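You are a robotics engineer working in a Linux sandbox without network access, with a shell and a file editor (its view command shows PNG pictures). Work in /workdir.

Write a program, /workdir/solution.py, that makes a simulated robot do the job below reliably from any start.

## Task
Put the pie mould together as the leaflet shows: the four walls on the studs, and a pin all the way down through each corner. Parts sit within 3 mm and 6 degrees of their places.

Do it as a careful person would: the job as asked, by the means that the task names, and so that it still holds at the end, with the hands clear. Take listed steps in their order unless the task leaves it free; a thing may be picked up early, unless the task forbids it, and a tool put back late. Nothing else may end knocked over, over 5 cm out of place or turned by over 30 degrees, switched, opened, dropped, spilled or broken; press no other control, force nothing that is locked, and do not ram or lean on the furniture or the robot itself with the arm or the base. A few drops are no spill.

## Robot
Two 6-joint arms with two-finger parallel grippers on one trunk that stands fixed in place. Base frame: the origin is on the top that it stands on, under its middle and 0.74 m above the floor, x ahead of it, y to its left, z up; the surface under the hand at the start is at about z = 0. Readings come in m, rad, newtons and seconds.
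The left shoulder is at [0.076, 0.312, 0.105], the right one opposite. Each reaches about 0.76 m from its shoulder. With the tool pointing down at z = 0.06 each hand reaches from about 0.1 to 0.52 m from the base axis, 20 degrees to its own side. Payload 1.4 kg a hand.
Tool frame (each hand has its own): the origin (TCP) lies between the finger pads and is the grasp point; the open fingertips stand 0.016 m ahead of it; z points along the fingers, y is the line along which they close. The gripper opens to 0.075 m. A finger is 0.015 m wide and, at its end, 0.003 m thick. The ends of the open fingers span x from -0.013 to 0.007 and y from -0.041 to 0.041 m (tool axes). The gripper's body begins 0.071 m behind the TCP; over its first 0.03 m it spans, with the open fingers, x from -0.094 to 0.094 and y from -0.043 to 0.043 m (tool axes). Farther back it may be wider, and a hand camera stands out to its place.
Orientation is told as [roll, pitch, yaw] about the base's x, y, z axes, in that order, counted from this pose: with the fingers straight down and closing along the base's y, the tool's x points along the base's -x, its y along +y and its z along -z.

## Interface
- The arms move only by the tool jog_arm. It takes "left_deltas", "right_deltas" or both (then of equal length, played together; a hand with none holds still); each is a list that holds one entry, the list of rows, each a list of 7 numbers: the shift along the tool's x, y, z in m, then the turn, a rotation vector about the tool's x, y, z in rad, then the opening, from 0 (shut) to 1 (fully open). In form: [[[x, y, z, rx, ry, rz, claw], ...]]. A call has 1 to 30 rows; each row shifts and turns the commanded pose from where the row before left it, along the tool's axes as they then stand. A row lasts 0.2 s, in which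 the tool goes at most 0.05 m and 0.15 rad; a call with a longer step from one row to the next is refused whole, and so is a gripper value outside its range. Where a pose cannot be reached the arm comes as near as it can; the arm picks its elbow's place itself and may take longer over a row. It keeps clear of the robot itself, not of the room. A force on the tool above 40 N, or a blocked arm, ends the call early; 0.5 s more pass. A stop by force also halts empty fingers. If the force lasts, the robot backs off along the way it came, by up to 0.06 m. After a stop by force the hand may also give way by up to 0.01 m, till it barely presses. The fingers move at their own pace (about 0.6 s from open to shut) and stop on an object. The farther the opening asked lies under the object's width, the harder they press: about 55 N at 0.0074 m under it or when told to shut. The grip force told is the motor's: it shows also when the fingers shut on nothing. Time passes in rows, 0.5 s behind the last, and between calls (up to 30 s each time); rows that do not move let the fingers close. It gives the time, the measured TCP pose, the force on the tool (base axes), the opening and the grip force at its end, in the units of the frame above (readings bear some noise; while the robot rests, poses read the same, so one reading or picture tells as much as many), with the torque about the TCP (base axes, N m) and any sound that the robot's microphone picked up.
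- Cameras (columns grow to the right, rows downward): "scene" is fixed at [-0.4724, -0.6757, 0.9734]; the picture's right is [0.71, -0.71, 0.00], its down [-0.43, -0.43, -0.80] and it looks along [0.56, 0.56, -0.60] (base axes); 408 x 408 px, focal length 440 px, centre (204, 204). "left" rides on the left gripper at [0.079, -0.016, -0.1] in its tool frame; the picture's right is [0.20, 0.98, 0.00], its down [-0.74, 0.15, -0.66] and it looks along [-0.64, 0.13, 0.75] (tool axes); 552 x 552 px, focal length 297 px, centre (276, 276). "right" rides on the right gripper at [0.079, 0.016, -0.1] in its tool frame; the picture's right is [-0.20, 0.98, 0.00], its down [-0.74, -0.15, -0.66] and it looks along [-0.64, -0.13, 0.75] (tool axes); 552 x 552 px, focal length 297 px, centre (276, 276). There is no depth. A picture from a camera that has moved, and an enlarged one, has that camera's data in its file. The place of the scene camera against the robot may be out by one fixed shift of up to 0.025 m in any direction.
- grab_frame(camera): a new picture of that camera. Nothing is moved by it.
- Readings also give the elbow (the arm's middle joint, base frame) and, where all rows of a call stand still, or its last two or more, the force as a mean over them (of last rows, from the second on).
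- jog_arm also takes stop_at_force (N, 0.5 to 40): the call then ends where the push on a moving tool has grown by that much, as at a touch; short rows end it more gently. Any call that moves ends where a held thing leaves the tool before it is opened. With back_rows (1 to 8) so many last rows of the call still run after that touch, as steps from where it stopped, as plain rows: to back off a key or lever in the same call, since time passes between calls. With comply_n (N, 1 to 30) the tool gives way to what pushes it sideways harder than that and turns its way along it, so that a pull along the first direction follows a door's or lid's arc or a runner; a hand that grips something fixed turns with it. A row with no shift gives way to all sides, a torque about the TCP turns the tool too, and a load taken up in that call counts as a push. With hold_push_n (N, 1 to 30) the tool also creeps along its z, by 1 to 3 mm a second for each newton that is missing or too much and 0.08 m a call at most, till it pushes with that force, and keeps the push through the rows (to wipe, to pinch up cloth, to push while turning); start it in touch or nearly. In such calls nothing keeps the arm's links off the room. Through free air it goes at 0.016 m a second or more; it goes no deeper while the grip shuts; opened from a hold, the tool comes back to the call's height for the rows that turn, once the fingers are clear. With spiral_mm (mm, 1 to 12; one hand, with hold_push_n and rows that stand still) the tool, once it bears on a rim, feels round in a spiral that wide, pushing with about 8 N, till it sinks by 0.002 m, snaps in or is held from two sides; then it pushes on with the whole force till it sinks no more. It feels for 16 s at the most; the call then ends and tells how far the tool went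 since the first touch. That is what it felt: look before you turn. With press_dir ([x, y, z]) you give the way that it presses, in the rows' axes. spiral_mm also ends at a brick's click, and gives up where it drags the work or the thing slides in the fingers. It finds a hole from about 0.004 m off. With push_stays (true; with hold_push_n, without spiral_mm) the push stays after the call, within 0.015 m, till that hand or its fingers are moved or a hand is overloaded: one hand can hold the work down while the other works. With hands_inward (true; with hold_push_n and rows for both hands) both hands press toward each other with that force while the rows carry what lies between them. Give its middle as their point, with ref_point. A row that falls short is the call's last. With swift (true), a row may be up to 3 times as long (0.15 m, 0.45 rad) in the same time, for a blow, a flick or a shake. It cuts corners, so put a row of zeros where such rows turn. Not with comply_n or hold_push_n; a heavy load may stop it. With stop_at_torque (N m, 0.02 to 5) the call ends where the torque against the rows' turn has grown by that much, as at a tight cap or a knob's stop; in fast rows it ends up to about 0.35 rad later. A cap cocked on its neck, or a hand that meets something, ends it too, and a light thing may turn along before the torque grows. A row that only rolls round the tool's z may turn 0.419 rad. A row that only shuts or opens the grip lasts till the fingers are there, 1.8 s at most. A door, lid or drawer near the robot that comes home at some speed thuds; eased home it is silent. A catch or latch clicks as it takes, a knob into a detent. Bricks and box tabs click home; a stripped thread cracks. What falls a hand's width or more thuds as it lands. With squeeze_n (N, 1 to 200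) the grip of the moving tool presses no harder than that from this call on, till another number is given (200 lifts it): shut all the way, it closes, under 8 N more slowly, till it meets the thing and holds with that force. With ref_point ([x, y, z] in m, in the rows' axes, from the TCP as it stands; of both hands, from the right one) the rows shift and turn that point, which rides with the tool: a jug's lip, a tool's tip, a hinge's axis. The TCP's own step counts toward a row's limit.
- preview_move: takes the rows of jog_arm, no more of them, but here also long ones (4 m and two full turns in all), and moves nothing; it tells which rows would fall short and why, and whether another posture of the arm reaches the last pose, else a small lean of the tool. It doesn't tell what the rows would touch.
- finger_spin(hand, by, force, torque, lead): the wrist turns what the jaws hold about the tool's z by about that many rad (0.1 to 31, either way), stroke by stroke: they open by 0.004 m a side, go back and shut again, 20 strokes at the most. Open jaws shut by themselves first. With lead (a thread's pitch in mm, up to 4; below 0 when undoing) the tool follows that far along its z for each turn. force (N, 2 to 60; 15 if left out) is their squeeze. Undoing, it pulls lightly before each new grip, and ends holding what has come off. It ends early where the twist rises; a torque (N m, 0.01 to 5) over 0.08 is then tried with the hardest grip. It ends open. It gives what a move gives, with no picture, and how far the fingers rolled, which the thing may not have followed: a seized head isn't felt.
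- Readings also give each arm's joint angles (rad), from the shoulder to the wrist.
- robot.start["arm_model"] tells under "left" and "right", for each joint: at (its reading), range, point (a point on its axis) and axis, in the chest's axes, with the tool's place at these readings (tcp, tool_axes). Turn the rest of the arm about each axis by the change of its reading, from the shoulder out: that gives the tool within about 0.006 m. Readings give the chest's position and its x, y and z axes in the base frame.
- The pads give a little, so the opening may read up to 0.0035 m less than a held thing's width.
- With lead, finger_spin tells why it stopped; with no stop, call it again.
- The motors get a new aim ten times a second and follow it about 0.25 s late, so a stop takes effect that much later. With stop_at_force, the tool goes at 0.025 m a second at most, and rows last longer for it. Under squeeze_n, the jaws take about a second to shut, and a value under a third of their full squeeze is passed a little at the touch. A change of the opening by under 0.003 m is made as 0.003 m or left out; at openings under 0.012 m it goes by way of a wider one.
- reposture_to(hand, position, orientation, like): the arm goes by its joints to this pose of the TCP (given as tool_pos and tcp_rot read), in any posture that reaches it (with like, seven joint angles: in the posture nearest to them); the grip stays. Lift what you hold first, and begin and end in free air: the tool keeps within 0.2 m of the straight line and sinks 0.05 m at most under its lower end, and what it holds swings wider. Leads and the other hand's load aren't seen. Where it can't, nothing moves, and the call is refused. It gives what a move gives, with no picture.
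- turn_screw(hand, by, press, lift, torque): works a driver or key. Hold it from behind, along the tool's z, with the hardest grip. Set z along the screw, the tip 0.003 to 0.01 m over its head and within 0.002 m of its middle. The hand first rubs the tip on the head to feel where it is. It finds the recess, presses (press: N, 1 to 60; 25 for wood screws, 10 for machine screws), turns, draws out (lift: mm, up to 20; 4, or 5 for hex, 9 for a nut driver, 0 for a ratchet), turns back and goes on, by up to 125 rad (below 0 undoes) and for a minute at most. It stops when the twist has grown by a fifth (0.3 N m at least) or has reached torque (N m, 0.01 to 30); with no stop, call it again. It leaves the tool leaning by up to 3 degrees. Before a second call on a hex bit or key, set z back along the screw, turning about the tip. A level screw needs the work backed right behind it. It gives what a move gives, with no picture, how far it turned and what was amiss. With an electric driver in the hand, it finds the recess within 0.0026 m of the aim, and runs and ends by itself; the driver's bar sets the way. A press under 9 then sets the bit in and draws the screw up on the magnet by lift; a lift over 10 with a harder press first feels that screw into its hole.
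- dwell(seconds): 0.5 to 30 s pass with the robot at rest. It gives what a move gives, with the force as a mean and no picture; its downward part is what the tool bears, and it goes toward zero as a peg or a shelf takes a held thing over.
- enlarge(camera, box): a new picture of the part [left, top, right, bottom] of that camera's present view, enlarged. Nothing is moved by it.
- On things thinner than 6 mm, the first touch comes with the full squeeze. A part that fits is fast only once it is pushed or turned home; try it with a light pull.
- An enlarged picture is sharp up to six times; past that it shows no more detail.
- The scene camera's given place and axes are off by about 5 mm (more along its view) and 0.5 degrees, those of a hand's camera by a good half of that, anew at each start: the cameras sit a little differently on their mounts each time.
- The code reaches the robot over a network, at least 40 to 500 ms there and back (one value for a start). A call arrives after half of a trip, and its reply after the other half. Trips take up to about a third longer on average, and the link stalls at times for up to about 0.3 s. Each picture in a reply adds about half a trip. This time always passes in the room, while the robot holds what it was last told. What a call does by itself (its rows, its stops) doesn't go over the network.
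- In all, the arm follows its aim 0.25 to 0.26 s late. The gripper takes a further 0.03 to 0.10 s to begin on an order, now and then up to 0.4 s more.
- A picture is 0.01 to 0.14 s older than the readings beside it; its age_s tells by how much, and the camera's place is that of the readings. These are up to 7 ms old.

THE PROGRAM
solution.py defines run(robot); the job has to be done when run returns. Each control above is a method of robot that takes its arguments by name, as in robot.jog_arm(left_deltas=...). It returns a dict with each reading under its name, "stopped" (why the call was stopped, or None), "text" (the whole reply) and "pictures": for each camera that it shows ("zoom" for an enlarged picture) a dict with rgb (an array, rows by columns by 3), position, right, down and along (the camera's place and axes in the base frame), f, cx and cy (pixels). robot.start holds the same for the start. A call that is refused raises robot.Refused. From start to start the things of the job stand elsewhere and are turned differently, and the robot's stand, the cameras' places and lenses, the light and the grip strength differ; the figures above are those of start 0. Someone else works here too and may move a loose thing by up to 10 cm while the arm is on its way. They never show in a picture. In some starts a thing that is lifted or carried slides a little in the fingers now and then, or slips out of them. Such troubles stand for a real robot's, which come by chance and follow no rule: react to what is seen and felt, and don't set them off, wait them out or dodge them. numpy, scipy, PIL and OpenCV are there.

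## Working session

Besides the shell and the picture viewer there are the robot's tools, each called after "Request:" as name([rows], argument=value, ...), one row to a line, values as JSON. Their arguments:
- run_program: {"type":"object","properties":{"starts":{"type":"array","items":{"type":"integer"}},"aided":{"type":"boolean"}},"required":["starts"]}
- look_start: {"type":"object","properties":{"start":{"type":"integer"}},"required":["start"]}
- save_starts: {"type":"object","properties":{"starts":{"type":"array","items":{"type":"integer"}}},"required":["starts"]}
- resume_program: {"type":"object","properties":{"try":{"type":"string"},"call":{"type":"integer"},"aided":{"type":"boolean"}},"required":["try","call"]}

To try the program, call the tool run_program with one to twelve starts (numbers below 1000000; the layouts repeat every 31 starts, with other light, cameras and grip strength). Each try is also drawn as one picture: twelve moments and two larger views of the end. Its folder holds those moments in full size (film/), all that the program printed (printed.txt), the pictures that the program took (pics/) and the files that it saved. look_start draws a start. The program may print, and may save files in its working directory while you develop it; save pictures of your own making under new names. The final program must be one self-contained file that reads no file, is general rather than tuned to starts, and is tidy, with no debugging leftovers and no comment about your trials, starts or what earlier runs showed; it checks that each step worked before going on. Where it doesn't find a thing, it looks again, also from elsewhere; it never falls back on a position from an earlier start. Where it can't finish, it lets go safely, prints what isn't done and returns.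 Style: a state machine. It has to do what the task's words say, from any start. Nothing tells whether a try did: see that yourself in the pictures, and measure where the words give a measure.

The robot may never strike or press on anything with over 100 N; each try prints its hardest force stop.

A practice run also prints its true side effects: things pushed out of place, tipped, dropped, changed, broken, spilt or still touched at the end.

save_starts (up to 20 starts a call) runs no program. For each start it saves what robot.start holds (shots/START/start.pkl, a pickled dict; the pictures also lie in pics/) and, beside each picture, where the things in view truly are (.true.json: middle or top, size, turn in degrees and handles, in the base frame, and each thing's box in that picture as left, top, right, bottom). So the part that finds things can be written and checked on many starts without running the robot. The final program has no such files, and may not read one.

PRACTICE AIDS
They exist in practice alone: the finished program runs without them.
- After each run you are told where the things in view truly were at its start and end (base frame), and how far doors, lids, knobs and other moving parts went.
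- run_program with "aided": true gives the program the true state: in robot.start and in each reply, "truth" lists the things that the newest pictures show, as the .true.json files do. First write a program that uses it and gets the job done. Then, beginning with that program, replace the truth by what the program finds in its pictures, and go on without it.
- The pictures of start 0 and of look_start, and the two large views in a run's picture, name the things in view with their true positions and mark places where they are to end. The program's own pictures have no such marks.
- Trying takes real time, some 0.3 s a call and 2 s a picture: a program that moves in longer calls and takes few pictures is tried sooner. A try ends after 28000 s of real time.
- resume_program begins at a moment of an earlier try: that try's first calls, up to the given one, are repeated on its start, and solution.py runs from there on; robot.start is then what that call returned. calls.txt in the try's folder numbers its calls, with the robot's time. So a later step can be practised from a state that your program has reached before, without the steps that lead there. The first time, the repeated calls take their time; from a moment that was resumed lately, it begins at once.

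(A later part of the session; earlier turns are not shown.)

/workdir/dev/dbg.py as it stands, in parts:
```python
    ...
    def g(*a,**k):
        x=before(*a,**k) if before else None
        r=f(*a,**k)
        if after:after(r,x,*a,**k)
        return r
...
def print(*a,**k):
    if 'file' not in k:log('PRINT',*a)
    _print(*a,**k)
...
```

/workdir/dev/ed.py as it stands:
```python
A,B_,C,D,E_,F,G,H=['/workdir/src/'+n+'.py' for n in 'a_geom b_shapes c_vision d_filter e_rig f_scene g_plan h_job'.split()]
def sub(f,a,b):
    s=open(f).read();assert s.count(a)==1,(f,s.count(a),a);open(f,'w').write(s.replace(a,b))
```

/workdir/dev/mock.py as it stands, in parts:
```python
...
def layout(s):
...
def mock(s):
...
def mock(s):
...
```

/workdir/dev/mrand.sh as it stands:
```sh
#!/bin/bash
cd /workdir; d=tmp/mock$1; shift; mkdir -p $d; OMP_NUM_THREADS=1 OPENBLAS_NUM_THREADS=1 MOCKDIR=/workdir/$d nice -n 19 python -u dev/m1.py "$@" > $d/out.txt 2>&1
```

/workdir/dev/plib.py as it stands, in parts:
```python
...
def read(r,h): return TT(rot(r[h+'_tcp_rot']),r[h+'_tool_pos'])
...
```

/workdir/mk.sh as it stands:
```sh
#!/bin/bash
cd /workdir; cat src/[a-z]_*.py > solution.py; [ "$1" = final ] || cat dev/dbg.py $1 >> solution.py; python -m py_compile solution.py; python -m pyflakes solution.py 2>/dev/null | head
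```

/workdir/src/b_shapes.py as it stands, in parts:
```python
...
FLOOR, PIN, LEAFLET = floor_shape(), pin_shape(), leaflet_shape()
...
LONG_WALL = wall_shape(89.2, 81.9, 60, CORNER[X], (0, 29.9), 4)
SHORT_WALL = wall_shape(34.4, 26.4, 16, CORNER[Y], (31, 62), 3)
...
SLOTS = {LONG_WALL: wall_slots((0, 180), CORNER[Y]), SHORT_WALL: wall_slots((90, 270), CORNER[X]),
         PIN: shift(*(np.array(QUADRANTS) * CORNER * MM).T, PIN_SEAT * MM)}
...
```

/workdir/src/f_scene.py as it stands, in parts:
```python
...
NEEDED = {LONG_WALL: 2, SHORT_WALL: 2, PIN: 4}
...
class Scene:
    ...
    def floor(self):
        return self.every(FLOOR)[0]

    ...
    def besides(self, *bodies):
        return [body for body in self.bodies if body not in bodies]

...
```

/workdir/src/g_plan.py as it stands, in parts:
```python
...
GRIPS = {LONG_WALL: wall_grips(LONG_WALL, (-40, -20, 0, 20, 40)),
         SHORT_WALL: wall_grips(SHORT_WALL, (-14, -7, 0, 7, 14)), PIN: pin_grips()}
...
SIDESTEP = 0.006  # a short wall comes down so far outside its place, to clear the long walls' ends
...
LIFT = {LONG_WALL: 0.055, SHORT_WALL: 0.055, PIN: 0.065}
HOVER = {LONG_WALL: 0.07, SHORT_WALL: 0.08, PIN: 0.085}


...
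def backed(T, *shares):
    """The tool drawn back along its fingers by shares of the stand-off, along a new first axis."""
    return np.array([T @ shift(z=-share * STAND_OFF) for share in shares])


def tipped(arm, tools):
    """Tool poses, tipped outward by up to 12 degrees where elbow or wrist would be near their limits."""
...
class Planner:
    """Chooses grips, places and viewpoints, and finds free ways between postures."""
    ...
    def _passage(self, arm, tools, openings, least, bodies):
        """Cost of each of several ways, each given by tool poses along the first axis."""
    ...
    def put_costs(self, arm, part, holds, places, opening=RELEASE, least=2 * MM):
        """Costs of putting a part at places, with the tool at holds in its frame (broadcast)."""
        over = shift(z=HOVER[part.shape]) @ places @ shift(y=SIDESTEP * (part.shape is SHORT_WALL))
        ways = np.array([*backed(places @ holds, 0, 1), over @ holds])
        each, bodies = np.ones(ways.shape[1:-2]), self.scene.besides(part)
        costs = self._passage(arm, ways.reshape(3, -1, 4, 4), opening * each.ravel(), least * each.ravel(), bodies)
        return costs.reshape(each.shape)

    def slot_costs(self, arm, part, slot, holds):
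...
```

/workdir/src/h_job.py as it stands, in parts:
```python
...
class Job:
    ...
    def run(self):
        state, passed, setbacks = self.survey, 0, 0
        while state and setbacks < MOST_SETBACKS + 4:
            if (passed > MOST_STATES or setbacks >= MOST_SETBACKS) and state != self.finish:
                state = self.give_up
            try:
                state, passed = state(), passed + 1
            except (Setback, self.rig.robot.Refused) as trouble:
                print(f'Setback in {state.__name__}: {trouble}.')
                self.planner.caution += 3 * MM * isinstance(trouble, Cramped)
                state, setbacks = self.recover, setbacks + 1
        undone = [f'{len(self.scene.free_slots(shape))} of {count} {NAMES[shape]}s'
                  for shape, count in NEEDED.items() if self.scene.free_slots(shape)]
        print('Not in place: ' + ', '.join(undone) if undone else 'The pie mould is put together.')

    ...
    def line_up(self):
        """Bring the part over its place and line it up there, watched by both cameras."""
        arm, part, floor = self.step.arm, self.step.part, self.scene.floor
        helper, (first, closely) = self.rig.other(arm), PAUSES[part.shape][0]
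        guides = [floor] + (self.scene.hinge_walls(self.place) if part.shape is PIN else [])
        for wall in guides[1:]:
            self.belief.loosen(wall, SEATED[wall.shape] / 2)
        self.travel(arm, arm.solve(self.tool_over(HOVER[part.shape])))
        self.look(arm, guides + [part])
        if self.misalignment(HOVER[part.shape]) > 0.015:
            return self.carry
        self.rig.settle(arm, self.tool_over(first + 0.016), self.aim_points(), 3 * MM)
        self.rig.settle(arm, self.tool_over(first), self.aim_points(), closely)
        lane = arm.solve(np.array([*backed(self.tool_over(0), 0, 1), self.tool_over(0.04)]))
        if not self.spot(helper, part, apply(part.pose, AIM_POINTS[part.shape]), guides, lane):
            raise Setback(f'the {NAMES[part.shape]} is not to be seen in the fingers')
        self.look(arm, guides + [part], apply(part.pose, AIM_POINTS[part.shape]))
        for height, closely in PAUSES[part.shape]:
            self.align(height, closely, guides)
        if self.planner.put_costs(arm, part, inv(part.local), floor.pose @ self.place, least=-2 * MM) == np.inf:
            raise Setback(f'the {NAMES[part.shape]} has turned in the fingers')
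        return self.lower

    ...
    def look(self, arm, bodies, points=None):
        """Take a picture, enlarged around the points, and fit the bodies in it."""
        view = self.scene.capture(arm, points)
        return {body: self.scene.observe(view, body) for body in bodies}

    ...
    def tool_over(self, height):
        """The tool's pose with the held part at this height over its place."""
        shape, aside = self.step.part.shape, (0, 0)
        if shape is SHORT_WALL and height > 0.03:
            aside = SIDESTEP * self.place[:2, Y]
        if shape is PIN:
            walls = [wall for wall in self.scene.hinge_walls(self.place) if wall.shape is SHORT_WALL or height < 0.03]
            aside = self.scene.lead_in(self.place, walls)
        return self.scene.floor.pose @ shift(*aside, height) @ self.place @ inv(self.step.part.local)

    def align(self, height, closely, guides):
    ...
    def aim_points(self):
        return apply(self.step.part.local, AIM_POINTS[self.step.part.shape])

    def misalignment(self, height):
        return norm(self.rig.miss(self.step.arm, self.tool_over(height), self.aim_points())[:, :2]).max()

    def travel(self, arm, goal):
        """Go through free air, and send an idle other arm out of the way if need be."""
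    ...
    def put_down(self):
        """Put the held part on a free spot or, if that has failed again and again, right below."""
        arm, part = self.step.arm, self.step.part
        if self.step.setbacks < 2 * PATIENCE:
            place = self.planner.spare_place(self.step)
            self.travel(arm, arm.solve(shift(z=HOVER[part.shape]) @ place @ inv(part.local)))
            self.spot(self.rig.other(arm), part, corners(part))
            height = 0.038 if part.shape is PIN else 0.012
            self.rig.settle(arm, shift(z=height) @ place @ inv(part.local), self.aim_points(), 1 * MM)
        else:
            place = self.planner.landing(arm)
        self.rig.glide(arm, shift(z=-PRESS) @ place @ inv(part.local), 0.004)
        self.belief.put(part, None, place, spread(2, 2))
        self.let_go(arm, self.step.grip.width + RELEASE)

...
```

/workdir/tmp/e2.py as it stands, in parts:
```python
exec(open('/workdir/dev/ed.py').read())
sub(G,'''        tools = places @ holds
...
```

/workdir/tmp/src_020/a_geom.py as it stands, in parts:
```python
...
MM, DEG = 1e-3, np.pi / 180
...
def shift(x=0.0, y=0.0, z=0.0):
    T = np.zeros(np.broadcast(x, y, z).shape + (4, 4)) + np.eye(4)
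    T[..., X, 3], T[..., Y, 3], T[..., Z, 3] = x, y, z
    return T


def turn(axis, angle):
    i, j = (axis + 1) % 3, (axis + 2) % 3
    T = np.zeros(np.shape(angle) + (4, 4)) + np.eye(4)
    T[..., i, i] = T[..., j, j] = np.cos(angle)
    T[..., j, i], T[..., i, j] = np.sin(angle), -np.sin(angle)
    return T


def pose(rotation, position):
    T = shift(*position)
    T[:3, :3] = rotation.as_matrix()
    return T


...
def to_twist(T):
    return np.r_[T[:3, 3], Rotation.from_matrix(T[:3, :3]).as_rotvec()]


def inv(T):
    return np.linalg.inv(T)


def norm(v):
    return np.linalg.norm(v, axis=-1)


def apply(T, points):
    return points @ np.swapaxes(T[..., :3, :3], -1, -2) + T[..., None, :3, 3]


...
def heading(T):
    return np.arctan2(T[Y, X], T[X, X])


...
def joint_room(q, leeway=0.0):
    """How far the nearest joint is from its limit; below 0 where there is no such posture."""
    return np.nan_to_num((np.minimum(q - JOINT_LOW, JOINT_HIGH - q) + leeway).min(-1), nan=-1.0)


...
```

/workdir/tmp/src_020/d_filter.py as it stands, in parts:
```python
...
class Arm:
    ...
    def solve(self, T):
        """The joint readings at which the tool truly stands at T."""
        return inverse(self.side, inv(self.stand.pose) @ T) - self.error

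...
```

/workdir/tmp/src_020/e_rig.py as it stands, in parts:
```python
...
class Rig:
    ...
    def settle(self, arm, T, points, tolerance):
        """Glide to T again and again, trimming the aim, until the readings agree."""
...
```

```bash
cd /workdir; cat tmp/mockA/out.txt; python - <<'EOF'
import json,glob
j=json.load(open(glob.glob('/workdir/shots/1/pics/*scene*.true.json')[0]))
print(type(j), list(j)[:10] if isinstance(j,dict) else '')
L=j if isinstance(j,list) else j.get('things',j)
for t in L:
    if 'pin' in t['name'] or 'floor' in t['name']:print(t)
EOF
ls start0/pics; grep -h "spin" runs/021*/log.txt | grep pin | cut -c1-150 | head -40
```

```text
The pie mould is put together.
1035 sim 524 cpu 91 pics 107
The pie mould is put together.
1 sim 379 cpu 55 pics 91
The pie mould is put together.
6 sim 375 cpu 41 pics 91
The pie mould is put together.
7 sim 374 cpu 59 pics 91
The pie mould is put together.
11 sim 421 cpu 95 pics 95
The pie mould is put together.
12 sim 463 cpu 42 pics 99
The pie mould is put together.
15 sim 370 cpu 53 pics 91
The pie mould is put together.
16 sim 389 cpu 56 pics 91
The pie mould is put together.
17 sim 392 cpu 54 pics 91
The pie mould is put together.
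20 sim 415 cpu 66 pics 95
Not in place: 1 of 2 short walls, 4 of 4 pins
21 sim 1763 cpu 1086 pics 246
The pie mould is put together.
22 sim 373 cpu 44 pics 91
The pie mould is put together.
24 sim 390 cpu 53 pics 91
The pie mould is put together.
25 sim 419 cpu 58 pics 95
The pie mould is put together.
26 sim 380 cpu 44 pics 91
The pie mould is put together.
29 sim 404 cpu 49 pics 95
<class 'dict'> ['time_s', 'things']
{'name': 'mould floor', 'centre': [0.264, 0.038, 0.009], 'size': [0.234, 0.12, 0.017], 'yaw': -135.0, 'tilt': 0, 'foot_top_z': [0.0, 0.017], 'box': [179, 186, 228, 244]}
{'name': 'mould pin', 'centre': [0.289, -0.312, 0.051], 'size': [0.024, 0.01, 0.079], 'yaw': -107.0, 'tilt': 2, 'foot_top_z': [0.012, 0.091], 'box': [295, 261, 300, 276]}
{'name': 'mould pin', 'centre': [0.237, -0.349, 0.051], 'size': [0.024, 0.01, 0.079], 'yaw': -107.0, 'tilt': 2, 'foot_top_z': [0.012, 0.091], 'box': [290, 281, 296, 296]}
000_left.json
000_left.png
000_right.json
000_right.png
000_scene.json
000_scene.png
 108.8    sits v24 long4 True q0.67 n296 d[-0.0 0.9 1.0 0.1 -0.1 0.2] spin 180
 169.8    sits v35 long5 True q0.71 n221 d[0.5 0.2 0.0 -0.3 0.1 -0.1] spin 0
 223.7    sits v46 short7 True q0.68 n215 d[0.1 -1.0 0.2 -0.6 -0.2 -0.1] spin -90
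 332.2    sits v65 short6 True q0.69 n122 d[-0.1 0.5 -0.1 0.3 -0.1 -0.3] spin 90
 391.5    sits v74 pin9 True q0.67 n55 d[0.8 -0.7 -1.0 -0.2 -0.1 4.2] spin 0
 454.1    sits v85 pin8 True q0.61 n53 d[0.9 0.1 -0.7 0.1 -0.2 6.7] spin 180
 523.5    sits v94 pin11 True q0.57 n50 d[0.1 0.2 -1.2 -0.1 -0.1 3.5] spin 0
 594.3    sits v105 pin10 True q0.60 n53 d[0.4 0.0 -1.6 -0.2 -0.1 -4.5] spin 90
 603.1    sits v106 long4 True q0.67 n212 d[0.1 -0.1 0.0 -0.1 -0.0 0.0] spin 180
 603.1    sits v106 long5 False q0.63 n61 d[-0.5 -2.1 1.5 -0.5 0.7 0.9] spin -0
 603.1    sits v106 short6 True q0.70 n111 d[-0.0 0.2 -0.3 0.0 0.2 -0.1] spin 90
 603.1    sits v106 short7 True q0.63 n148 d[0.1 0.2 1.6 0.6 0.5 0.0] spin -90
 603.1    sits v106 pin8 True q0.65 n52 d[0.2 -0.0 0.7 -0.2 0.1 -2.6] spin 180
 603.1    sits v106 pin9 True q0.66 n54 d[0.5 -0.1 -0.4 0.5 0.3 1.3] spin 0
 603.1    sits v106 pin10 True q0.58 n54 d[0.9 0.0 -0.6 0.8 0.1 2.2] spin 90
 603.1    sits v106 pin11 True q0.67 n50 d[0.3 -0.1 0.1 0.2 -0.0 1.7] spin 0
 613.9    sits v107 long5 True q0.72 n226 d[-0.3 -0.2 -0.0 -0.1 0.1 0.1] spin -0
 115.1    sits v24 long6 True q0.60 n286 d[1.0 0.1 0.7 0.0 0.2 0.2] spin 180
 178.8    sits v35 long4 True q0.65 n110 d[0.6 1.1 -0.5 1.8 0.0 -0.6] spin 0
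 252.6    sits v50 short7 True q0.65 n160 d[1.8 -0.2 0.6 -0.3 0.3 -0.2] spin -90
 321.3    sits v63 short5 True q0.74 n186 d[-1.0 1.0 0.7 0.2 -0.2 0.3] spin 90
 408.1    sits v76 pin11 True q0.57 n58 d[0.3 -0.2 -1.0 0.1 -0.3 -3.4] spin 0
 469.4    sits v85 pin10 True q0.56 n54 d[0.0 -0.1 -1.1 -0.4 -0.1 4.8] spin 0
 542.9    sits v94 pin8 True q0.61 n55 d[-0.8 0.2 -0.9 -0.3 0.1 3.6] spin -150
 635.4    sits v107 pin9 True q0.51 n54 d[-0.5 -0.2 -0.9 -0.2 0.5 4.2] spin 180
 646.9    sits v108 long4 False q0.78 n112 d[0.2 -0.8 1.9 0.2 -0.5 -0.1] spin -0
 646.9    sits v108 short5 True q0.62 n174 d[-0.8 -2.4 1.7 -1.8 0.3 -0.3] spin 90
 646.9    sits v108 long6 True q0.70 n210 d[0.3 0.1 0.3 0.1 -0.0 -0.1] spin -180
 646.9    sits v108 short7 True q0.63 n118 d[-0.1 -0.2 0.1 -0.2 0.0 0.0] spin -90
 646.9    sits v108 pin8 True q0.75 n38 d[0.0 0.4 0.9 -0.1 0.0 3.4] spin -150
 646.9    sits v108 pin9 True q0.68 n37 d[0.2 -0.3 -0.1 -0.4 -0.1 1.3] spin 180
 646.9    sits v108 pin10 True q0.58 n58 d[0.2 0.2 -0.5 0.4 -0.3 -2.5] spin 0
 646.9    sits v108 pin11 True q0.54 n48 d[-0.1 0.2 0.1 0.2 0.1 -1.7] spin 0
 657.0    sits v109 long4 True q0.82 n131 d[-0.3 -0.1 0.9 0.1 -0.1 0.1] spin -0
 111.7    sits v22 long6 True q0.71 n142 d[-0.7 0.3 0.7 0.4 0.0 0.1] spin 180
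 171.1    sits v33 long4 True q0.72 n154 d[0.1 -0.2 0.4 -0.2 -0.0 0.0] spin 0
 227.6    sits v46 short5 True q0.68 n127 d[0.2 0.3 0.0 -0.0 -0.3 -0.1] spin -90
 293.1    sits v61 short7 True q0.70 n154 d[0.5 -0.1 1.2 0.1 0.1 -0.0] spin 90
 371.2    sits v76 pin9 True q0.46 n56 d[-0.4 -0.1 -0.2 -0.1 -0.3 6.8] spin 180
 427.7    sits v85 pin8 True q0.62 n50 d[0.2 -0.4 -0.2 0.1 -0.1 3.1] spin 180
```

View /workdir/runs/021_start63/film.png

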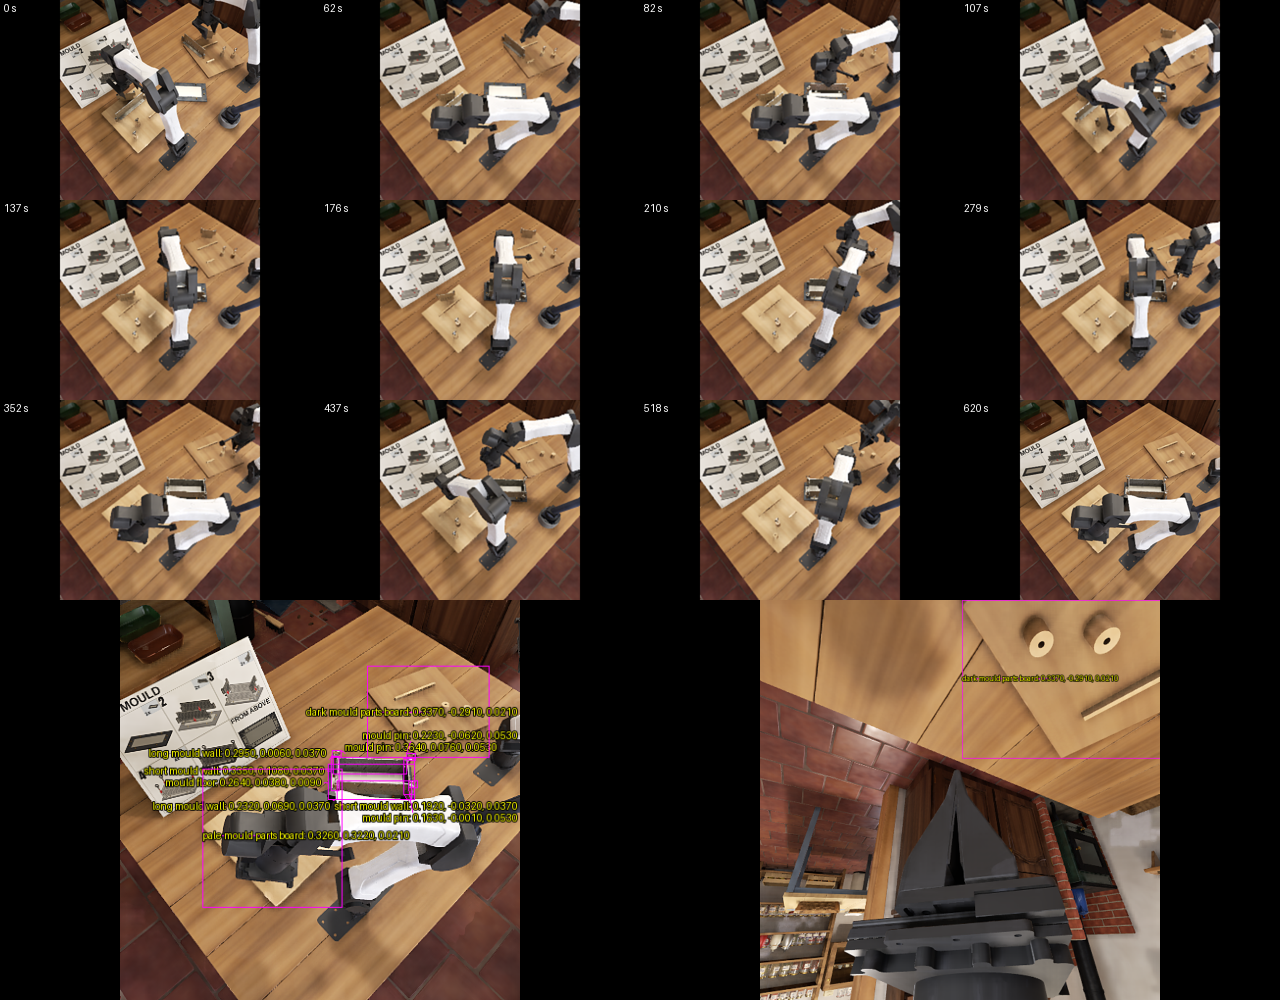

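```bash
cd /workdir; awk '/===== 21/{f=1} /===== 22/{f=0} f' tmp/mockA/log.txt | grep "^ *[0-9.]* [A-Z]" | cut -c1-150 | head -30; python - <<'EOF'
exec(open('/workdir/dev/mock.py').read())
for t in layout(21):print(t['name'],t['centre'],t['yaw'],t['tilt'],t['foot_top_z'])
EOF
```

```text
 415.0 SURVEY
  28.2 FETCH long3 right slot 0 cost 1.7 grip[-48.0 0.4 53.5 0.0 150.0 0.0] 0.034
  40.8 LINE_UP long3 right slot 0 cost 1.7 grip[-48.0 0.4 53.5 0.0 150.0 0.0] 0.034
  52.6 LOWER
  58.6 CHECK
  58.6 FETCH long1 left slot 1 cost 3.5 grip[-15.9 0.4 52.5 178.5 0.0 -23.5] 0.034
  76.0 LINE_UP long1 left slot 1 cost 3.5 grip[-15.9 0.4 52.5 178.5 0.0 -23.5] 0.034
  91.2 LOWER
  97.0 CHECK
  97.0 FETCH short4 right slot 0 cost 0.9 grip[-4.1 0.4 52.5 0.0 165.0 0.0] 0.034
 113.4 LINE_UP short4 right slot 0 cost 0.9 grip[-4.1 0.4 52.5 0.0 165.0 0.0] 0.034
 127.6 LOWER
 133.2 CHECK
 133.2 FETCH short2 left slot 1 cost 10.2 grip[7.0 0.4 52.2 180.0 0.0 0.0] 0.034
 152.6 SET_ASIDE short2 left slot 1 cost 10.2 grip[7.0 0.4 52.2 180.0 0.0 0.0] 0.034
 167.6 FETCH short2 left slot 1 cost 10.2 grip[7.0 0.4 52.2 180.0 0.0 0.0] 0.034
 182.0 SET_ASIDE short2 left slot 1 cost 10.2 grip[7.0 0.4 52.2 180.0 0.0 0.0] 0.034
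 196.0 FETCH short2 left slot 1 cost 10.2 grip[7.0 0.4 52.2 180.0 0.0 0.0] 0.034
 211.0 SET_ASIDE short2 left slot 1 cost 10.2 grip[7.0 0.4 52.2 180.0 0.0 0.0] 0.034
 225.0 FETCH short2 left slot 1 cost 10.2 grip[7.0 0.4 52.2 180.0 0.0 0.0] 0.034
 242.0 SET_ASIDE short2 left slot 1 cost 10.2 grip[7.0 0.4 52.2 180.0 0.0 0.0] 0.034
 257.0 FETCH short2 left slot 1 cost 10.2 grip[7.0 0.4 52.2 180.0 0.0 0.0] 0.034
 272.4 SET_ASIDE short2 left slot 1 cost 10.2 grip[7.0 0.4 52.2 180.0 0.0 0.0] 0.034
 286.0 FETCH short2 left slot 1 cost 10.2 grip[7.0 0.4 52.2 180.0 0.0 0.0] 0.034
 300.6 SET_ASIDE short2 left slot 1 cost 10.2 grip[7.0 0.4 52.2 180.0 0.0 0.0] 0.034
 316.0 FETCH short2 left slot 1 cost 10.2 grip[7.0 0.4 52.2 180.0 0.0 0.0] 0.034
 331.6 SET_ASIDE short2 left slot 1 cost 10.2 grip[7.0 0.4 52.2 180.0 0.0 0.0] 0.034
 347.4 FETCH short2 left slot 1 cost 10.2 grip[7.0 0.4 52.2 180.0 0.0 0.0] 0.034
 362.0 SET_ASIDE short2 left slot 1 cost 10.2 grip[7.0 0.4 52.2 180.0 0.0 0.0] 0.034
 377.6 FETCH short2 left slot 1 cost 10.2 grip[7.0 0.4 52.2 180.0 0.0 0.0] 0.034
mould floor [0.411, 0.047, 0.009] -4.0 0 [0.0, 0.017]
long mould wall [0.324, 0.439, 0.043] -89.0 0 [0.012, 0.074]
short mould wall [0.276, 0.191, 0.031] 76.0 0 [0.0, 0.062]
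mould pin [0.267, 0.404, 0.051] -87.0 2 [0.012, 0.091]
mould pin [0.224, 0.452, 0.051] -87.0 2 [0.012, 0.091]
long mould wall [0.457, -0.28, 0.043] -169.0 0 [0.012, 0.074]
short mould wall [0.397, -0.17, 0.043] -81.0 0 [0.012, 0.074]
mould pin [0.342, -0.231, 0.051] -87.0 2 [0.012, 0.091]
mould pin [0.305, -0.284, 0.051] -87.0 2 [0.012, 0.091]
dark mould parts board [0.38, -0.195, 0.021] -87.0 0 [0.0, 0.042]
pale mould parts board [0.309, 0.37, 0.021] -87.0 0 [0.0, 0.042]
mould leaflet [0.593, 0.377, 0.133] -91.0 0 [0.0, 0.265]
```

```bash
cd /workdir; cat > dev/f9.py <<'EOF'
exec(open('/workdir/dev/mock.py').read())
# joint room of the best grip at each slot of each layout
for s in map(int,sys.argv[1:] or range(31)):
    sc=mock(s);P=Planner(sc);out=[]
    for a in sc.rig.arms:a.stand.local=shift(z=-2 * MM) @ turn(Y, -0.5 * DEG)
    for sh in NEEDED:
        for slot,S in enumerate(SLOTS[sh]):
            best=[]
            for arm in sc.rig.arms:
                H=np.array([g.pose for g in GRIPS[sh] if g.upright]);pl=sc.floor.pose@S
                if sh is PIN:H=np.vstack([H,turn(Z,np.pi)@H])
                ways=np.array([*backed(pl@H,0,1),shift(z=HOVER[sh])@pl@shift(y=SIDESTEP*(sh is SHORT_WALL))@H])
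                r=joint_room(arm.solve(ways)).min(0);best.append(r.max())
            out.append('%5.2f/%5.2f'%tuple(best))
    print('%2d'%s,sc.floor.pose[:2,3].round(2),'%4d'%(heading(sc.floor.pose)/DEG),'|'.join(out))
EOF
python dev/f9.py
```

```text
 0 [0.34 0.04]   22  0.58/ 0.93| 0.44/ 0.91| 0.71/ 0.61| 0.86/-1.00|-0.07/ 0.54| 0.05/ 0.68| 0.35/ 0.78| 0.56/ 0.45
 1 [0.26 0.04] -135  0.18/ 0.75| 0.25/ 0.81| 0.71/-1.00| 0.67/ 0.26| 0.05/ 0.86|-0.04/ 0.92| 0.24/ 0.50| 0.13/ 0.49
 2 [0.32 0.04]  163  0.83/ 0.46| 0.71/ 0.25| 0.23/ 0.89| 0.56/ 0.70| 0.88/-0.13| 0.81/ 0.43| 0.44/-1.00| 0.60/-0.01
 3 [ 0.4  -0.05]    4  0.74/ 0.91| 0.48/ 0.84| 0.92/ 0.69| 0.12/ 0.17| 0.17/ 0.51| 0.41/ 0.61|-1.00/ 0.84| 0.44/ 0.61
 4 [ 0.23 -0.02]  132  0.71/ 0.37| 0.75/ 0.31|-0.12/ 0.62| 0.26/ 0.63| 0.88/-0.05| 0.89/ 0.01| 0.38/ 0.30| 0.48/ 0.42
 5 [0.31 0.04]   47  0.22/ 0.88| 0.11/ 0.82| 0.68/ 0.16| 0.70/-1.00|-0.01/ 0.57| 0.15/ 0.55|-0.09/ 0.82| 0.06/ 0.75
 6 [0.32 0.16]   -1  0.64/-1.00| 0.67/ 0.41| 0.38/ 0.99| 0.30/ 0.09| 0.40/ 0.04| 0.19/-1.00| 0.78/-1.00| 0.60/-1.00
 7 [0.31 0.06] -139  0.16/ 0.89| 0.24/ 1.00| 0.67/-1.00| 0.71/ 0.26| 0.22/ 0.57| 0.09/ 0.74| 0.05/ 0.60|-0.07/ 0.57
 8 [0.26 0.08]  112  0.63/ 0.83| 0.70/ 0.66| 0.18/ 0.67| 0.28/ 0.58| 0.73/ 0.25| 0.60/ 0.38| 0.33/ 0.36| 0.17/ 0.71
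 9 [0.34 0.13]   10  0.65/ 0.50| 0.78/ 0.75| 0.55/ 0.89| 0.54/-1.00| 0.30/ 0.50| 0.31/ 0.24| 0.73/ 0.20| 0.72/-1.00
10 [ 0.36 -0.02]   -2  0.89/ 0.75| 0.73/ 0.87| 0.73/ 0.64| 0.44/ 0.52| 0.38/ 0.46| 0.51/ 0.35| 0.31/ 0.76| 0.74/ 0.52
11 [ 0.34 -0.04]  160  0.90/ 0.63| 0.94/ 0.49|-1.00/ 0.83| 0.66/ 0.70| 0.75/ 0.40| 0.37/ 0.60| 0.59/-0.03| 0.65/ 0.08
12 [ 0.31 -0.12]  178  0.26/ 0.67| 0.61/ 0.66| 0.39/ 0.47| 0.91/ 0.46| 0.38/ 0.78|-1.00/ 0.63| 0.22/ 0.31|-1.00/ 0.27
13 [ 0.33 -0.03] -145 -0.18/ 0.75| 0.13/ 0.73| 0.86/-1.00| 0.78/ 0.20| 0.08/ 0.90|-1.00/ 0.94|-0.06/ 0.51|-1.00/ 0.44
14 [ 0.2  -0.04]  -87  0.76/ 0.64| 0.73/ 0.63| 0.38/ 0.39| 0.04/ 0.43| 0.41/ 0.58| 0.46/ 0.80| 0.88/ 0.24| 0.87/ 0.33
15 [0.33 0.06]   -8  0.69/ 0.37| 0.84/ 0.61| 0.52/ 0.75| 0.36/ 0.74| 0.51/ 0.13| 0.38/-0.14| 0.78/ 0.52| 0.85/-1.00
16 [0.26 0.04]  -83  0.66/ 0.88| 0.71/ 0.76| 0.44/ 0.38| 0.35/ 0.60| 0.32/ 0.85| 0.44/ 0.70| 0.69/ 0.52| 0.83/ 0.49
17 [0.34 0.18] -173  0.65/ 0.52| 0.66/-1.00| 0.36/-1.00| 0.42/ 0.90| 0.62/-1.00| 0.82/-1.00| 0.25/-1.00| 0.38/ 0.29
18 [ 0.28 -0.03]   31  0.18/ 0.69| 0.02/ 0.74| 0.69/ 0.36| 0.72/ 0.11|-0.27/ 0.33| 0.02/ 0.42|-0.15/ 0.80| 0.12/ 0.88
19 [0.29 0.02] -172  0.58/ 0.81| 0.70/ 0.75| 0.79/ 0.58| 0.68/ 0.62| 0.67/ 0.59| 0.50/ 0.77| 0.11/ 0.31| 0.04/ 0.40
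20 [ 0.39 -0.08]  179  0.49/ 0.75| 0.74/ 0.90|-1.00/ 0.34| 0.91/ 0.61| 0.30/ 0.72|-1.00/ 0.86| 0.46/ 0.53| 0.20/ 0.47
21 [0.41 0.05]   -4  0.89/ 0.50| 0.90/ 0.75| 0.68/ 0.93|-0.14/-0.18| 0.63/ 0.45| 0.56/ 0.21| 0.50/ 0.40| 0.82/-1.00
22 [0.4  0.13] -164  0.82/ 0.87| 0.74/ 0.54| 0.51/-1.00| 0.59/ 0.65| 0.82/-1.00| 0.66/-1.00| 0.46/ 0.49| 0.39/ 0.71
23 [0.3  0.19] -176  0.65/ 0.34| 0.48/-1.00| 0.32/-1.00| 0.30/ 0.96| 0.56/-1.00| 0.64/-1.00| 0.09/-1.00| 0.22/ 0.02
24 [0.24 0.06]  109  0.64/ 0.84| 0.71/ 0.76| 0.15/ 0.61| 0.25/ 0.54| 0.73/ 0.34| 0.60/ 0.44| 0.34/ 0.58| 0.18/ 0.78
25 [0.39 0.1 ]   88  0.66/ 0.87| 0.51/ 0.69| 0.80/ 0.76| 0.69/-1.00| 0.40/ 0.48| 0.61/ 0.67|-0.02/-1.00| 0.10/ 0.09
26 [ 0.21 -0.02]    4  0.51/ 0.61| 0.40/ 0.60| 0.70/ 0.53| 0.80/ 0.76|-0.06/ 0.07| 0.03/ 0.05| 0.36/ 0.69| 0.52/ 0.56
27 [ 0.39 -0.06]  173  0.70/ 0.85| 0.88/ 0.78|-1.00/ 0.48| 0.82/ 0.63| 0.45/ 0.57|-1.00/ 0.79| 0.63/ 0.40| 0.46/ 0.50
28 [0.26 0.07]  -58  0.74/ 0.44| 0.71/ 0.63| 0.17/ 0.79| 0.03/ 0.69| 0.21/ 0.57| 0.30/ 0.25| 0.68/ 0.09| 0.75/-0.08
29 [ 0.34 -0.01]   29  0.29/ 0.86| 0.09/ 0.74| 0.71/ 0.34| 0.91/-1.00|-1.00/ 0.52|-0.07/ 0.51|-0.08/ 0.91| 0.29/ 0.83
30 [ 0.21 -0.06]  -21  0.79/ 0.26| 0.75/ 0.29| 0.62/ 0.49| 0.58/ 0.63| 0.31/ 0.02| 0.39/ 0.02| 0.59/ 0.33| 0.77/ 0.27
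```

```bash
cd /workdir; cat > tmp/q1.py <<'EOF'
exec(open('/workdir/dev/mock.py').read())
sc=mock(21);P=Planner(sc);sh=SHORT_WALL;pl=sc.floor.pose@SLOTS[sh][1];print(pl[:3,3])
for a in sc.rig.arms:a.stand.local=shift(z=-2 * MM) @ turn(Y, -0.5 * DEG)
for arm in sc.rig.arms:
    gs=[g for g in GRIPS[sh] if g.upright and g.opening>.03];H=np.array([g.pose for g in gs])
    ways=np.array([*backed(pl@H,0,.5,1),*[shift(z=h)@pl@shift(y=s)@H for h,s in((.016,0),(.036,.006),(.052,.006),(.08,.006),(.08,0))]])
    q=arm.solve(ways);r=joint_room(q)
    for i in np.argsort(-r[[0,3,4]].min(0))[:8]:print(arm.name,to_twist(H[i]).round(3),r[:,i].round(2),q[0,i].round(2),q[4,i].round(2),q[6,i].round(2))
import pickle
st=pickle.load(open('/workdir/shots/1/start.pkl','rb'));print([j['range'] for j in st['arm_model']['left']['joints']] if 'joints' in st['arm_model']['left'] else st['arm_model']['left'])
EOF
python tmp/q1.py
```

```text
[0.5032 0.0406 0.007 ]
left [-0.004  0.     0.055  0.     2.356  0.   ] [ 0.51  0.41  0.31  0.44  0.32  0.21 -1.    0.04] [-0.36  0.81  1.04  1.03  0.75  1.17] [-0.35  0.86  0.81  1.21  0.75  1.18] [-0.35   nan   nan   nan  0.75  1.18]
left [-0.011  0.     0.055  0.     2.356  0.   ] [ 0.5   0.4   0.29  0.43  0.31  0.22 -0.14  0.06] [-0.34  0.8   1.05  1.04  0.75  1.19] [-0.34  0.85  0.82  1.22  0.75  1.2 ] [-0.34  1.    0.34  1.54  0.75  1.2 ]
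left [0.003 0.    0.055 0.    2.356 0.   ] [ 0.52  0.42  0.32  0.45  0.31  0.19 -1.    0.01] [-0.37  0.81  1.03  1.02  0.74  1.15] [-0.37  0.86  0.79  1.21  0.75  1.16] [-0.37   nan   nan   nan  0.75  1.16]
left [-0.004  0.     0.06   0.     2.356  0.   ] [ 0.49  0.39  0.28  0.42  0.29  0.17 -1.   -0.05] [-0.36  0.81  1.02  1.05  0.75  1.17] [-0.35  0.86  0.77  1.24  0.75  1.18] [-0.35   nan   nan   nan  0.75  1.18]
left [-0.011  0.     0.06   0.     2.356  0.   ] [ 0.48  0.38  0.27  0.41  0.29  0.18 -1.   -0.02] [-0.34  0.8   1.03  1.06  0.75  1.19] [-0.34  0.86  0.79  1.25  0.75  1.2 ] [-0.34   nan   nan   nan  0.75  1.2 ]
left [-0.018  0.     0.06   0.     2.356  0.   ] [ 0.47  0.37  0.26  0.4   0.28  0.19 -1.    0.01] [-0.33  0.8   1.04  1.07  0.76  1.21] [-0.33  0.85  0.8   1.26  0.76  1.21] [-0.33   nan   nan   nan  0.76  1.21]
left [0.003 0.    0.06  0.    2.356 0.   ] [ 0.5   0.4   0.3   0.43  0.28  0.15 -1.   -0.08] [-0.37  0.81  1.01  1.04  0.74  1.15] [-0.37  0.87  0.76  1.23  0.75  1.16] [-0.37   nan   nan   nan  0.75  1.16]
left [0.01  0.    0.059 3.115 0.    0.41 ] [ 0.16  0.08 -0.07  0.12 -0.14 -1.   -1.   -1.  ] [-0.39  0.92  0.81  1.34  0.25 -1.9 ] [-0.38  1.08  0.35  1.64  0.25 -1.9 ] [-0.38   nan   nan   nan  0.25 -1.89]
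right [ 0.018  0.     0.06   2.902  0.    -1.202] [ 0.55  0.55  0.54  0.49  0.32  0.22 -0.18  0.03] [ 0.49  0.81  1.04  0.81 -0.64 -0.84] [ 0.49  0.86  0.81  1.   -0.65 -0.85] [ 0.49  1.02  0.31  1.33 -0.65 -0.85]
right [ 0.011  0.     0.055  2.902  0.    -1.202] [ 0.54  0.54  0.54  0.48  0.31  0.21 -0.21  0.03] [ 0.51  0.83  1.02  0.8  -0.64 -0.83] [ 0.5   0.87  0.8   0.98 -0.64 -0.83] [ 0.5   1.05  0.27  1.33 -0.64 -0.83]
right [ 0.011  0.     0.06   2.902  0.    -1.202] [ 0.52  0.52  0.51  0.45  0.28  0.17 -1.   -0.06] [ 0.51  0.83  1.01  0.82 -0.64 -0.83] [ 0.5   0.88  0.77  1.01 -0.64 -0.83] [ 0.5    nan   nan   nan -0.64 -0.83]
right [ 0.004  0.     0.055  2.902  0.    -1.202] [ 0.51  0.52  0.51  0.44  0.27  0.16 -1.   -0.07] [ 0.52  0.85  0.99  0.8  -0.63 -0.81] [ 0.51  0.9   0.76  0.99 -0.64 -0.82] [ 0.51   nan   nan   nan -0.64 -0.82]
right [ 0.004  0.     0.06   2.902  0.    -1.202] [ 0.49  0.49  0.49  0.42  0.24  0.11 -1.   -1.  ] [ 0.52  0.85  0.97  0.82 -0.63 -0.81] [ 0.51  0.9   0.73  1.02 -0.64 -0.82] [ 0.51   nan   nan   nan -0.64 -0.82]
right [-0.003  0.     0.055  2.902  0.    -1.202] [ 0.47  0.49  0.48  0.41  0.23  0.09 -1.   -1.  ] [ 0.53  0.87  0.96  0.81 -0.63 -0.8 ] [ 0.52  0.92  0.71  1.01 -0.63 -0.81] [ 0.52   nan   nan   nan -0.63 -0.81]
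right [-0.003  0.     0.06   2.902  0.    -1.202] [ 0.45  0.46  0.46  0.38  0.19  0.04 -1.   -1.  ] [ 0.53  0.87  0.94  0.83 -0.63 -0.8 ] [ 0.52  0.93  0.67  1.03 -0.63 -0.81] [ 0.52   nan   nan   nan -0.63 -0.81]
right [-0.006  0.     0.06   3.035  0.    -0.813] [-1. -1. -1. -1. -1. -1. -1. -1.] [ 0.6    nan   nan   nan -0.41 -0.83] [ 0.59   nan   nan   nan -0.41 -0.84] [ 0.59   nan   nan   nan -0.41 -0.84]
{'at': [0.00716, 0.43738, 0.0, 1.29573, 1.4111, 1.56608, 0.00628], 'range': [[-2.58309, 3.01942], [-1.53589, 2.05949], [0.0, 0.0], [0.03491, 3.05433], [-1.53589, 1.53589], [0.03491, 3.10669], [-2.05949, 2.05949]], 'point': [[0.06, 0.3, -0.0409], [0.08, 0.2998, 0.0], [0.08, 0.2998, 0.0], [0.1918, 0.299, 0.2392], [0.4433, 0.2972, 0.2588], [0.4826, 0.297, 0.1847], [0.443, 0.2971, 0.1495]], 'axis': [[0.0, 0.0, -1.0], [0.0071, 1.0, 0.0], [0.0, 0.0, 0.0], [0.0071, 1.0, 0.0], [0.0071, 1.0, 0.0], [1.0, -0.0071, -0.0026], [0.0026, 0.0047, 1.0]], 'slides': [False, False, False, False, False, False, False], 'tcp': [0.3986, 0.2965, 0.0186], 'tool_axes': [[-1.0, 0.0008, 0.0026], [0.0008, 1.0, -0.0047], [-0.0026, -0.0047, -1.0]]}
```

```bash
cd /workdir; for d in runs/01[0-9]_* runs/02*; do echo "$d: $(grep -h Setback $d/printed.txt 2>/dev/null | sed 's/Setback in //' | sort | uniq -c | sort -rn | head -4 | cut -c5-70 | tr '\n' ';')"; done | cut -c1-260
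```

```text
runs/010_start1:   4 fit: the pin is not where it should be.;
runs/010_start16:   2 fit: the pin is not where it should be.;  1 survey: not found: short wall.;  1 recover: the pin is not where it was.;
runs/010_start7:   3 set_aside: there is no room to stand the wall.;  1 fit: the pin does not go down.;
runs/010_start8:   2 fit: the pin does not go down.;  1 set_aside: there is no room to stand the wall.;  1 check: the pin is not where it was.;
runs/011_start0: 
runs/011_start3:   4 lower: the long wall does not go down.;  2 lower: the pin does not go down.;  2 check: the pin does not sit in its place.;
runs/011_start8: 
runs/012_start33:   1 lower: the long wall does not go down.;
runs/012_start34:   9 line_up: the short wall does not go down.;  1 recover: the short wall is not where it was.;  1 line_up: right hand out of reach, approached as far as the arm;  1 fetch: stopped in row 8 (left hand): the held thing left the t;
runs/012_start35: 
runs/012_start36:   1 lower: the pin does not go down.;
runs/013_start34: 
runs/014_start34: 
runs/015_start34: 
runs/016_start9: 
runs/017_start34: 
runs/017_start40: 
runs/017_start54:   1 fetch: the fingers missed the pin.;
runs/017_start59:  11 line_up: the short wall is not to be seen in the fingers.;  1 fetch: the fingers missed the long wall.;
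runs/018_start41: 
runs/018_start44: 
runs/018_start45: 
runs/018_start49:  13 fetch: the right arm has no free way.;  4 set_aside: the right arm has no free way.;  4 line_up: the right arm has no free way.;  4 finish: the right arm has no free way.;
runs/018_start50:  21 fetch: the long wall is not where it was.;  2 choose: a long wall is not to be seen.;  1 lower: the short wall does not go down.;  1 fetch: the long wall has moved.;
runs/018_start58:  22 fetch: right hand out of reach, approached as far as the arm c;  2 fetch: stopped in row 11 (right hand): the arm was blocked (ar;  1 fetch: stopped in row 28 (right hand): the arm was blocked (ar;
runs/019_start27: 
runs/020_start49:   3 line_up: the short wall is not to be seen in the fingers.;
runs/020_start50:  23 choose: no hand can get at the long wall.;  1 lower: the long wall does not sit on the studs.;  1 fetch: no hand can get at the long wall.;
runs/020_start58:   8 fetch: the pin is not where it was.;  2 fetch: the fingers missed the pin.;
runs/021_start63: 
runs/021_start68: 
runs/021_start69: 
runs/021_start81: 
```

```bash
cd /workdir; cat > dev/moved.py <<'EOF'
import sys,pickle,glob,numpy as np
# truth-based: things whose position changed between pictures while far from the hands
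for r in sorted(glob.glob('/workdir/runs/0[12]*/dump.pkl')):
    if len(sys.argv)>1 and not any(a in r for a in sys.argv[1:]):continue
    try:D=pickle.load(open(r,'rb'))
    except Exception:continue
    first={};out=[]
    for i,d in enumerate(D):
        for t in d.get('truth') or []:
            n=t['name'];c=np.array(t['centre'])
            if 'floor' in n or 'board' in n or 'leaflet' in n:
                if n in first and np.linalg.norm(c-first[n])>.006:out.append('%s v%d t%.0f %s'%(n,i,d['t'],((c-first[n])*1000).round()))
                first[n]=c
            elif 'wall' in n and 'mould' in n or 'mould pin' in n:
                L=first.setdefault(n,[])
                if i<14:L.append(c)
                elif t['foot_top_z'][0]<.0135 and abs(t['foot_top_z'][0]-.007)>.003 and 'wall' in n and L and min(np.linalg.norm(c-x) for x in L)>.012:out.append('%s v%d t%.0f at %s'%(n,i,d['t'],c));L.append(c)
    print(r[14:-9],out[:5])
EOF
python dev/moved.py | cut -c1-330
```

```text
010_start1 ['short mould wall v57 t318 at [ 0.333 -0.092  0.031]']
010_start16 []
010_start7 []
010_start8 []
011_start0 []
011_start3 ['short mould wall v114 t683 at [ 0.274 -0.144  0.031]']
011_start8 []
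012_start33 []
012_start34 ['short mould wall v68 t382 at [ 0.266 -0.148  0.031]', 'dark mould parts board v101 t516 [ -4. -14.  32.]', 'dark mould parts board v103 t530 [ -3.   0. -29.]']
012_start35 []
012_start36 ['long mould wall v31 t178 at [ 0.405 -0.039  0.11 ]']
017_start34 []
017_start40 ['short mould wall v18 t143 at [0.189 0.003 0.01 ]']
017_start54 []
017_start59 ['long mould wall v16 t88 at [0.33  0.606 0.01 ]']
018_start41 []
018_start44 ['short mould wall v61 t319 at [0.256 0.05  0.031]']
018_start45 []
018_start49 ['short mould wall v65 t362 at [0.19  0.037 0.031]']
018_start50 ['long mould wall v446 t2023 at [0.463 0.12  0.031]']
018_start58 []
020_start49 ['short mould wall v73 t399 at [0.23  0.089 0.031]']
020_start50 []
020_start58 []
021_start63 ['short mould wall v51 t286 at [ 0.181 -0.111  0.031]']
021_start68 []
021_start69 []
021_start81 ['short mould wall v53 t365 at [ 0.231 -0.108  0.031]']
```

```bash
cd /workdir; cat > tmp/e3.py <<'EOF'
exec(open('/workdir/dev/ed.py').read())
sub(G,'''HOVER = {LONG_WALL: 0.07, SHORT_WALL: 0.08, PIN: 0.085}
''','''# Heights over its place at which a part arrives, and from which it goes straight down.
HOVER = {LONG_WALL: 0.07, SHORT_WALL: 0.08, PIN: 0.085}
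APPROACH = {LONG_WALL: 0.034, SHORT_WALL: 0.052, PIN: 0.078}
''')
sub(G,'''        over = shift(z=HOVER[part.shape]) @ places @ shift(y=SIDESTEP * (part.shape is SHORT_WALL))
        ways = np.array([*backed(places @ holds, 0, 1), over @ holds])
        each, bodies = np.ones(ways.shape[1:-2]), self.scene.besides(part)
        costs = self._passage(arm, ways.reshape(3, -1, 4, 4), opening * each.ravel(), least * each.ravel(), bodies)
        return costs.reshape(each.shape)
''','''        aside = places @ shift(y=SIDESTEP * (part.shape is SHORT_WALL)) @ holds
        ways = np.array([*backed(places @ holds, 0, 1), shift(z=APPROACH[part.shape]) @ aside,
                         tipped(arm, shift(z=HOVER[part.shape]) @ aside)])
        size, ways = ways.shape[1:-2], ways.reshape(4, -1, 4, 4)
        each = np.ones(ways.shape[1])
        return self._passage(arm, ways, opening * each, least * each, self.scene.besides(part)).reshape(size)
''')
sub(H,'''        self.travel(arm, arm.solve(self.tool_over(HOVER[part.shape])))
        self.look(arm, guides + [part])
        if self.misalignment(HOVER[part.shape]) > 0.015:
            return self.carry
        self.rig.settle(arm, self.tool_over(first + 0.016), self.aim_points(), 3 * MM)
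''','''        hover = self.tool_over(HOVER[part.shape])
        self.travel(arm, arm.solve(tipped(arm, hover)))
        self.look(arm, guides + [part])
        if np.ptp([apply(T, self.aim_points()) for T in (hover, self.tool_over(HOVER[part.shape]))], 0).max() > 0.015:
            return self.carry
        self.rig.settle(arm, self.tool_over(APPROACH[part.shape]), self.aim_points(), 3 * MM)
''')
sub(H,'''            self.travel(arm, arm.solve(shift(z=HOVER[part.shape]) @ place @ inv(part.local)))
''','''            self.travel(arm, arm.solve(tipped(arm, shift(z=HOVER[part.shape]) @ place @ inv(part.local))))
''')
EOF
python tmp/e3.py; grep -n "np.ptp(\[apply" -B4 -A6 src/h_job.py
```

```text
140-            self.belief.loosen(wall, SEATED[wall.shape] / 2)
141-        hover = self.tool_over(HOVER[part.shape])
142-        self.travel(arm, arm.solve(tipped(arm, hover)))
143-        self.look(arm, guides + [part])
144:        if np.ptp([apply(T, self.aim_points()) for T in (hover, self.tool_over(HOVER[part.shape]))], 0).max() > 0.015:
145-            return self.carry
146-        self.rig.settle(arm, self.tool_over(APPROACH[part.shape]), self.aim_points(), 3 * MM)
147-        self.rig.settle(arm, self.tool_over(first), self.aim_points(), closely)
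148-        lane = arm.solve(np.array([*backed(self.tool_over(0), 0, 1), self.tool_over(0.04)]))
149-        if not self.spot(helper, part, apply(part.pose, AIM_POINTS[part.shape]), guides, lane):
150-            raise Setback(f'the {NAMES[part.shape]} is not to be seen in the fingers')
```

```bash
cd /workdir; cat > tmp/e4.py <<'EOF'
exec(open('/workdir/dev/ed.py').read())
sub(H,'''        hover = self.tool_over(HOVER[part.shape])
        self.travel(arm, arm.solve(tipped(arm, hover)))
        self.look(arm, guides + [part])
        if np.ptp([apply(T, self.aim_points()) for T in (hover, self.tool_over(HOVER[part.shape]))], 0).max() > 0.015:
''','''        self.travel(arm, arm.solve(self.tool_over(HOVER[part.shape])))
        self.look(arm, guides + [part])
        if self.misalignment(HOVER[part.shape]) > 0.015:
''')
sub(H,'''        return self.scene.floor.pose @ shift(*aside, height) @ self.place @ inv(self.step.part.local)
''','''        T = self.scene.floor.pose @ shift(*aside, height) @ self.place @ inv(self.step.part.local)
        return tipped(self.step.arm, T) if height > APPROACH[shape] else T
''')
EOF
python tmp/e4.py; ./mk.sh; pkill -f m1.py; (dev/mrand.sh A 21 26 &); dev/mrand.sh B 3 30; sleep 5; cat tmp/mock[AB]/out.txt; grep "FETCH\|SET_A\|HAND" tmp/mockA/log.txt | cut -c1-100
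```

```text
The pie mould is put together.
21 sim 384 cpu 47 pics 91
The pie mould is put together.
26 sim 380 cpu 54 pics 91
The pie mould is put together.
3 sim 372 cpu 46 pics 91
The pie mould is put together.
30 sim 416 cpu 61 pics 95
  28.2 FETCH long3 right slot 0 cost 1.1 grip[-8.0 0.4 53.5 0.0 150.0 0.0] 0.034
  58.6 FETCH long1 left slot 1 cost 2.0 grip[-35.9 0.4 52.5 178.5 0.0 -23.5] 0.034
  97.4 FETCH short4 right slot 0 cost 0.9 grip[-4.1 0.4 52.5 0.0 165.0 0.0] 0.034
 134.0 FETCH short2 right slot 1 cost 1.8 grip[4.3 0.4 55.1 166.3 0.0 -68.9] 0.034
 172.2 FETCH pin10 left slot 1 cost 1.5 grip[-4.6 0.0 8.3 0.0 165.0 0.0] 0.026
 220.0 FETCH pin11 left slot 3 cost 1.7 grip[-7.8 0.0 6.5 0.0 135.0 0.0] 0.026
 271.0 FETCH pin9 right slot 0 cost 2.8 grip[-4.6 0.0 8.3 0.0 165.0 0.0] 0.026
 322.4 FETCH pin8 right slot 2 cost 2.9 grip[-7.8 0.0 6.5 0.0 135.0 0.0] 0.026
  27.6 FETCH long3 right slot 0 cost 0.7 grip[-4.1 0.4 52.5 0.0 165.0 0.0] 0.034
  62.4 FETCH long1 left slot 1 cost 0.8 grip[4.1 0.4 52.5 178.5 0.0 -23.5] 0.034
  99.4 FETCH short4 right slot 1 cost 0.8 grip[4.1 0.4 52.5 178.5 0.0 -23.5] 0.034
 136.2 FETCH short2 right slot 0 cost 2.1 grip[2.7 0.4 55.1 0.0 135.0 0.0] 0.034
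 174.0 FETCH pin9 right slot 2 cost 1.8 grip[6.4 0.0 7.6 173.9 0.0 -46.6] 0.026
 225.0 FETCH pin10 left slot 3 cost 2.7 grip[-4.6 0.0 8.3 0.0 165.0 0.0] 0.026
 270.6 FETCH pin8 right slot 0 cost 6.5 grip[4.6 0.0 8.3 178.5 0.0 -23.5] 0.026
 319.8 FETCH pin11 left slot 1 cost 7.1 grip[-6.4 0.0 7.6 0.0 150.0 0.0] 0.026
```

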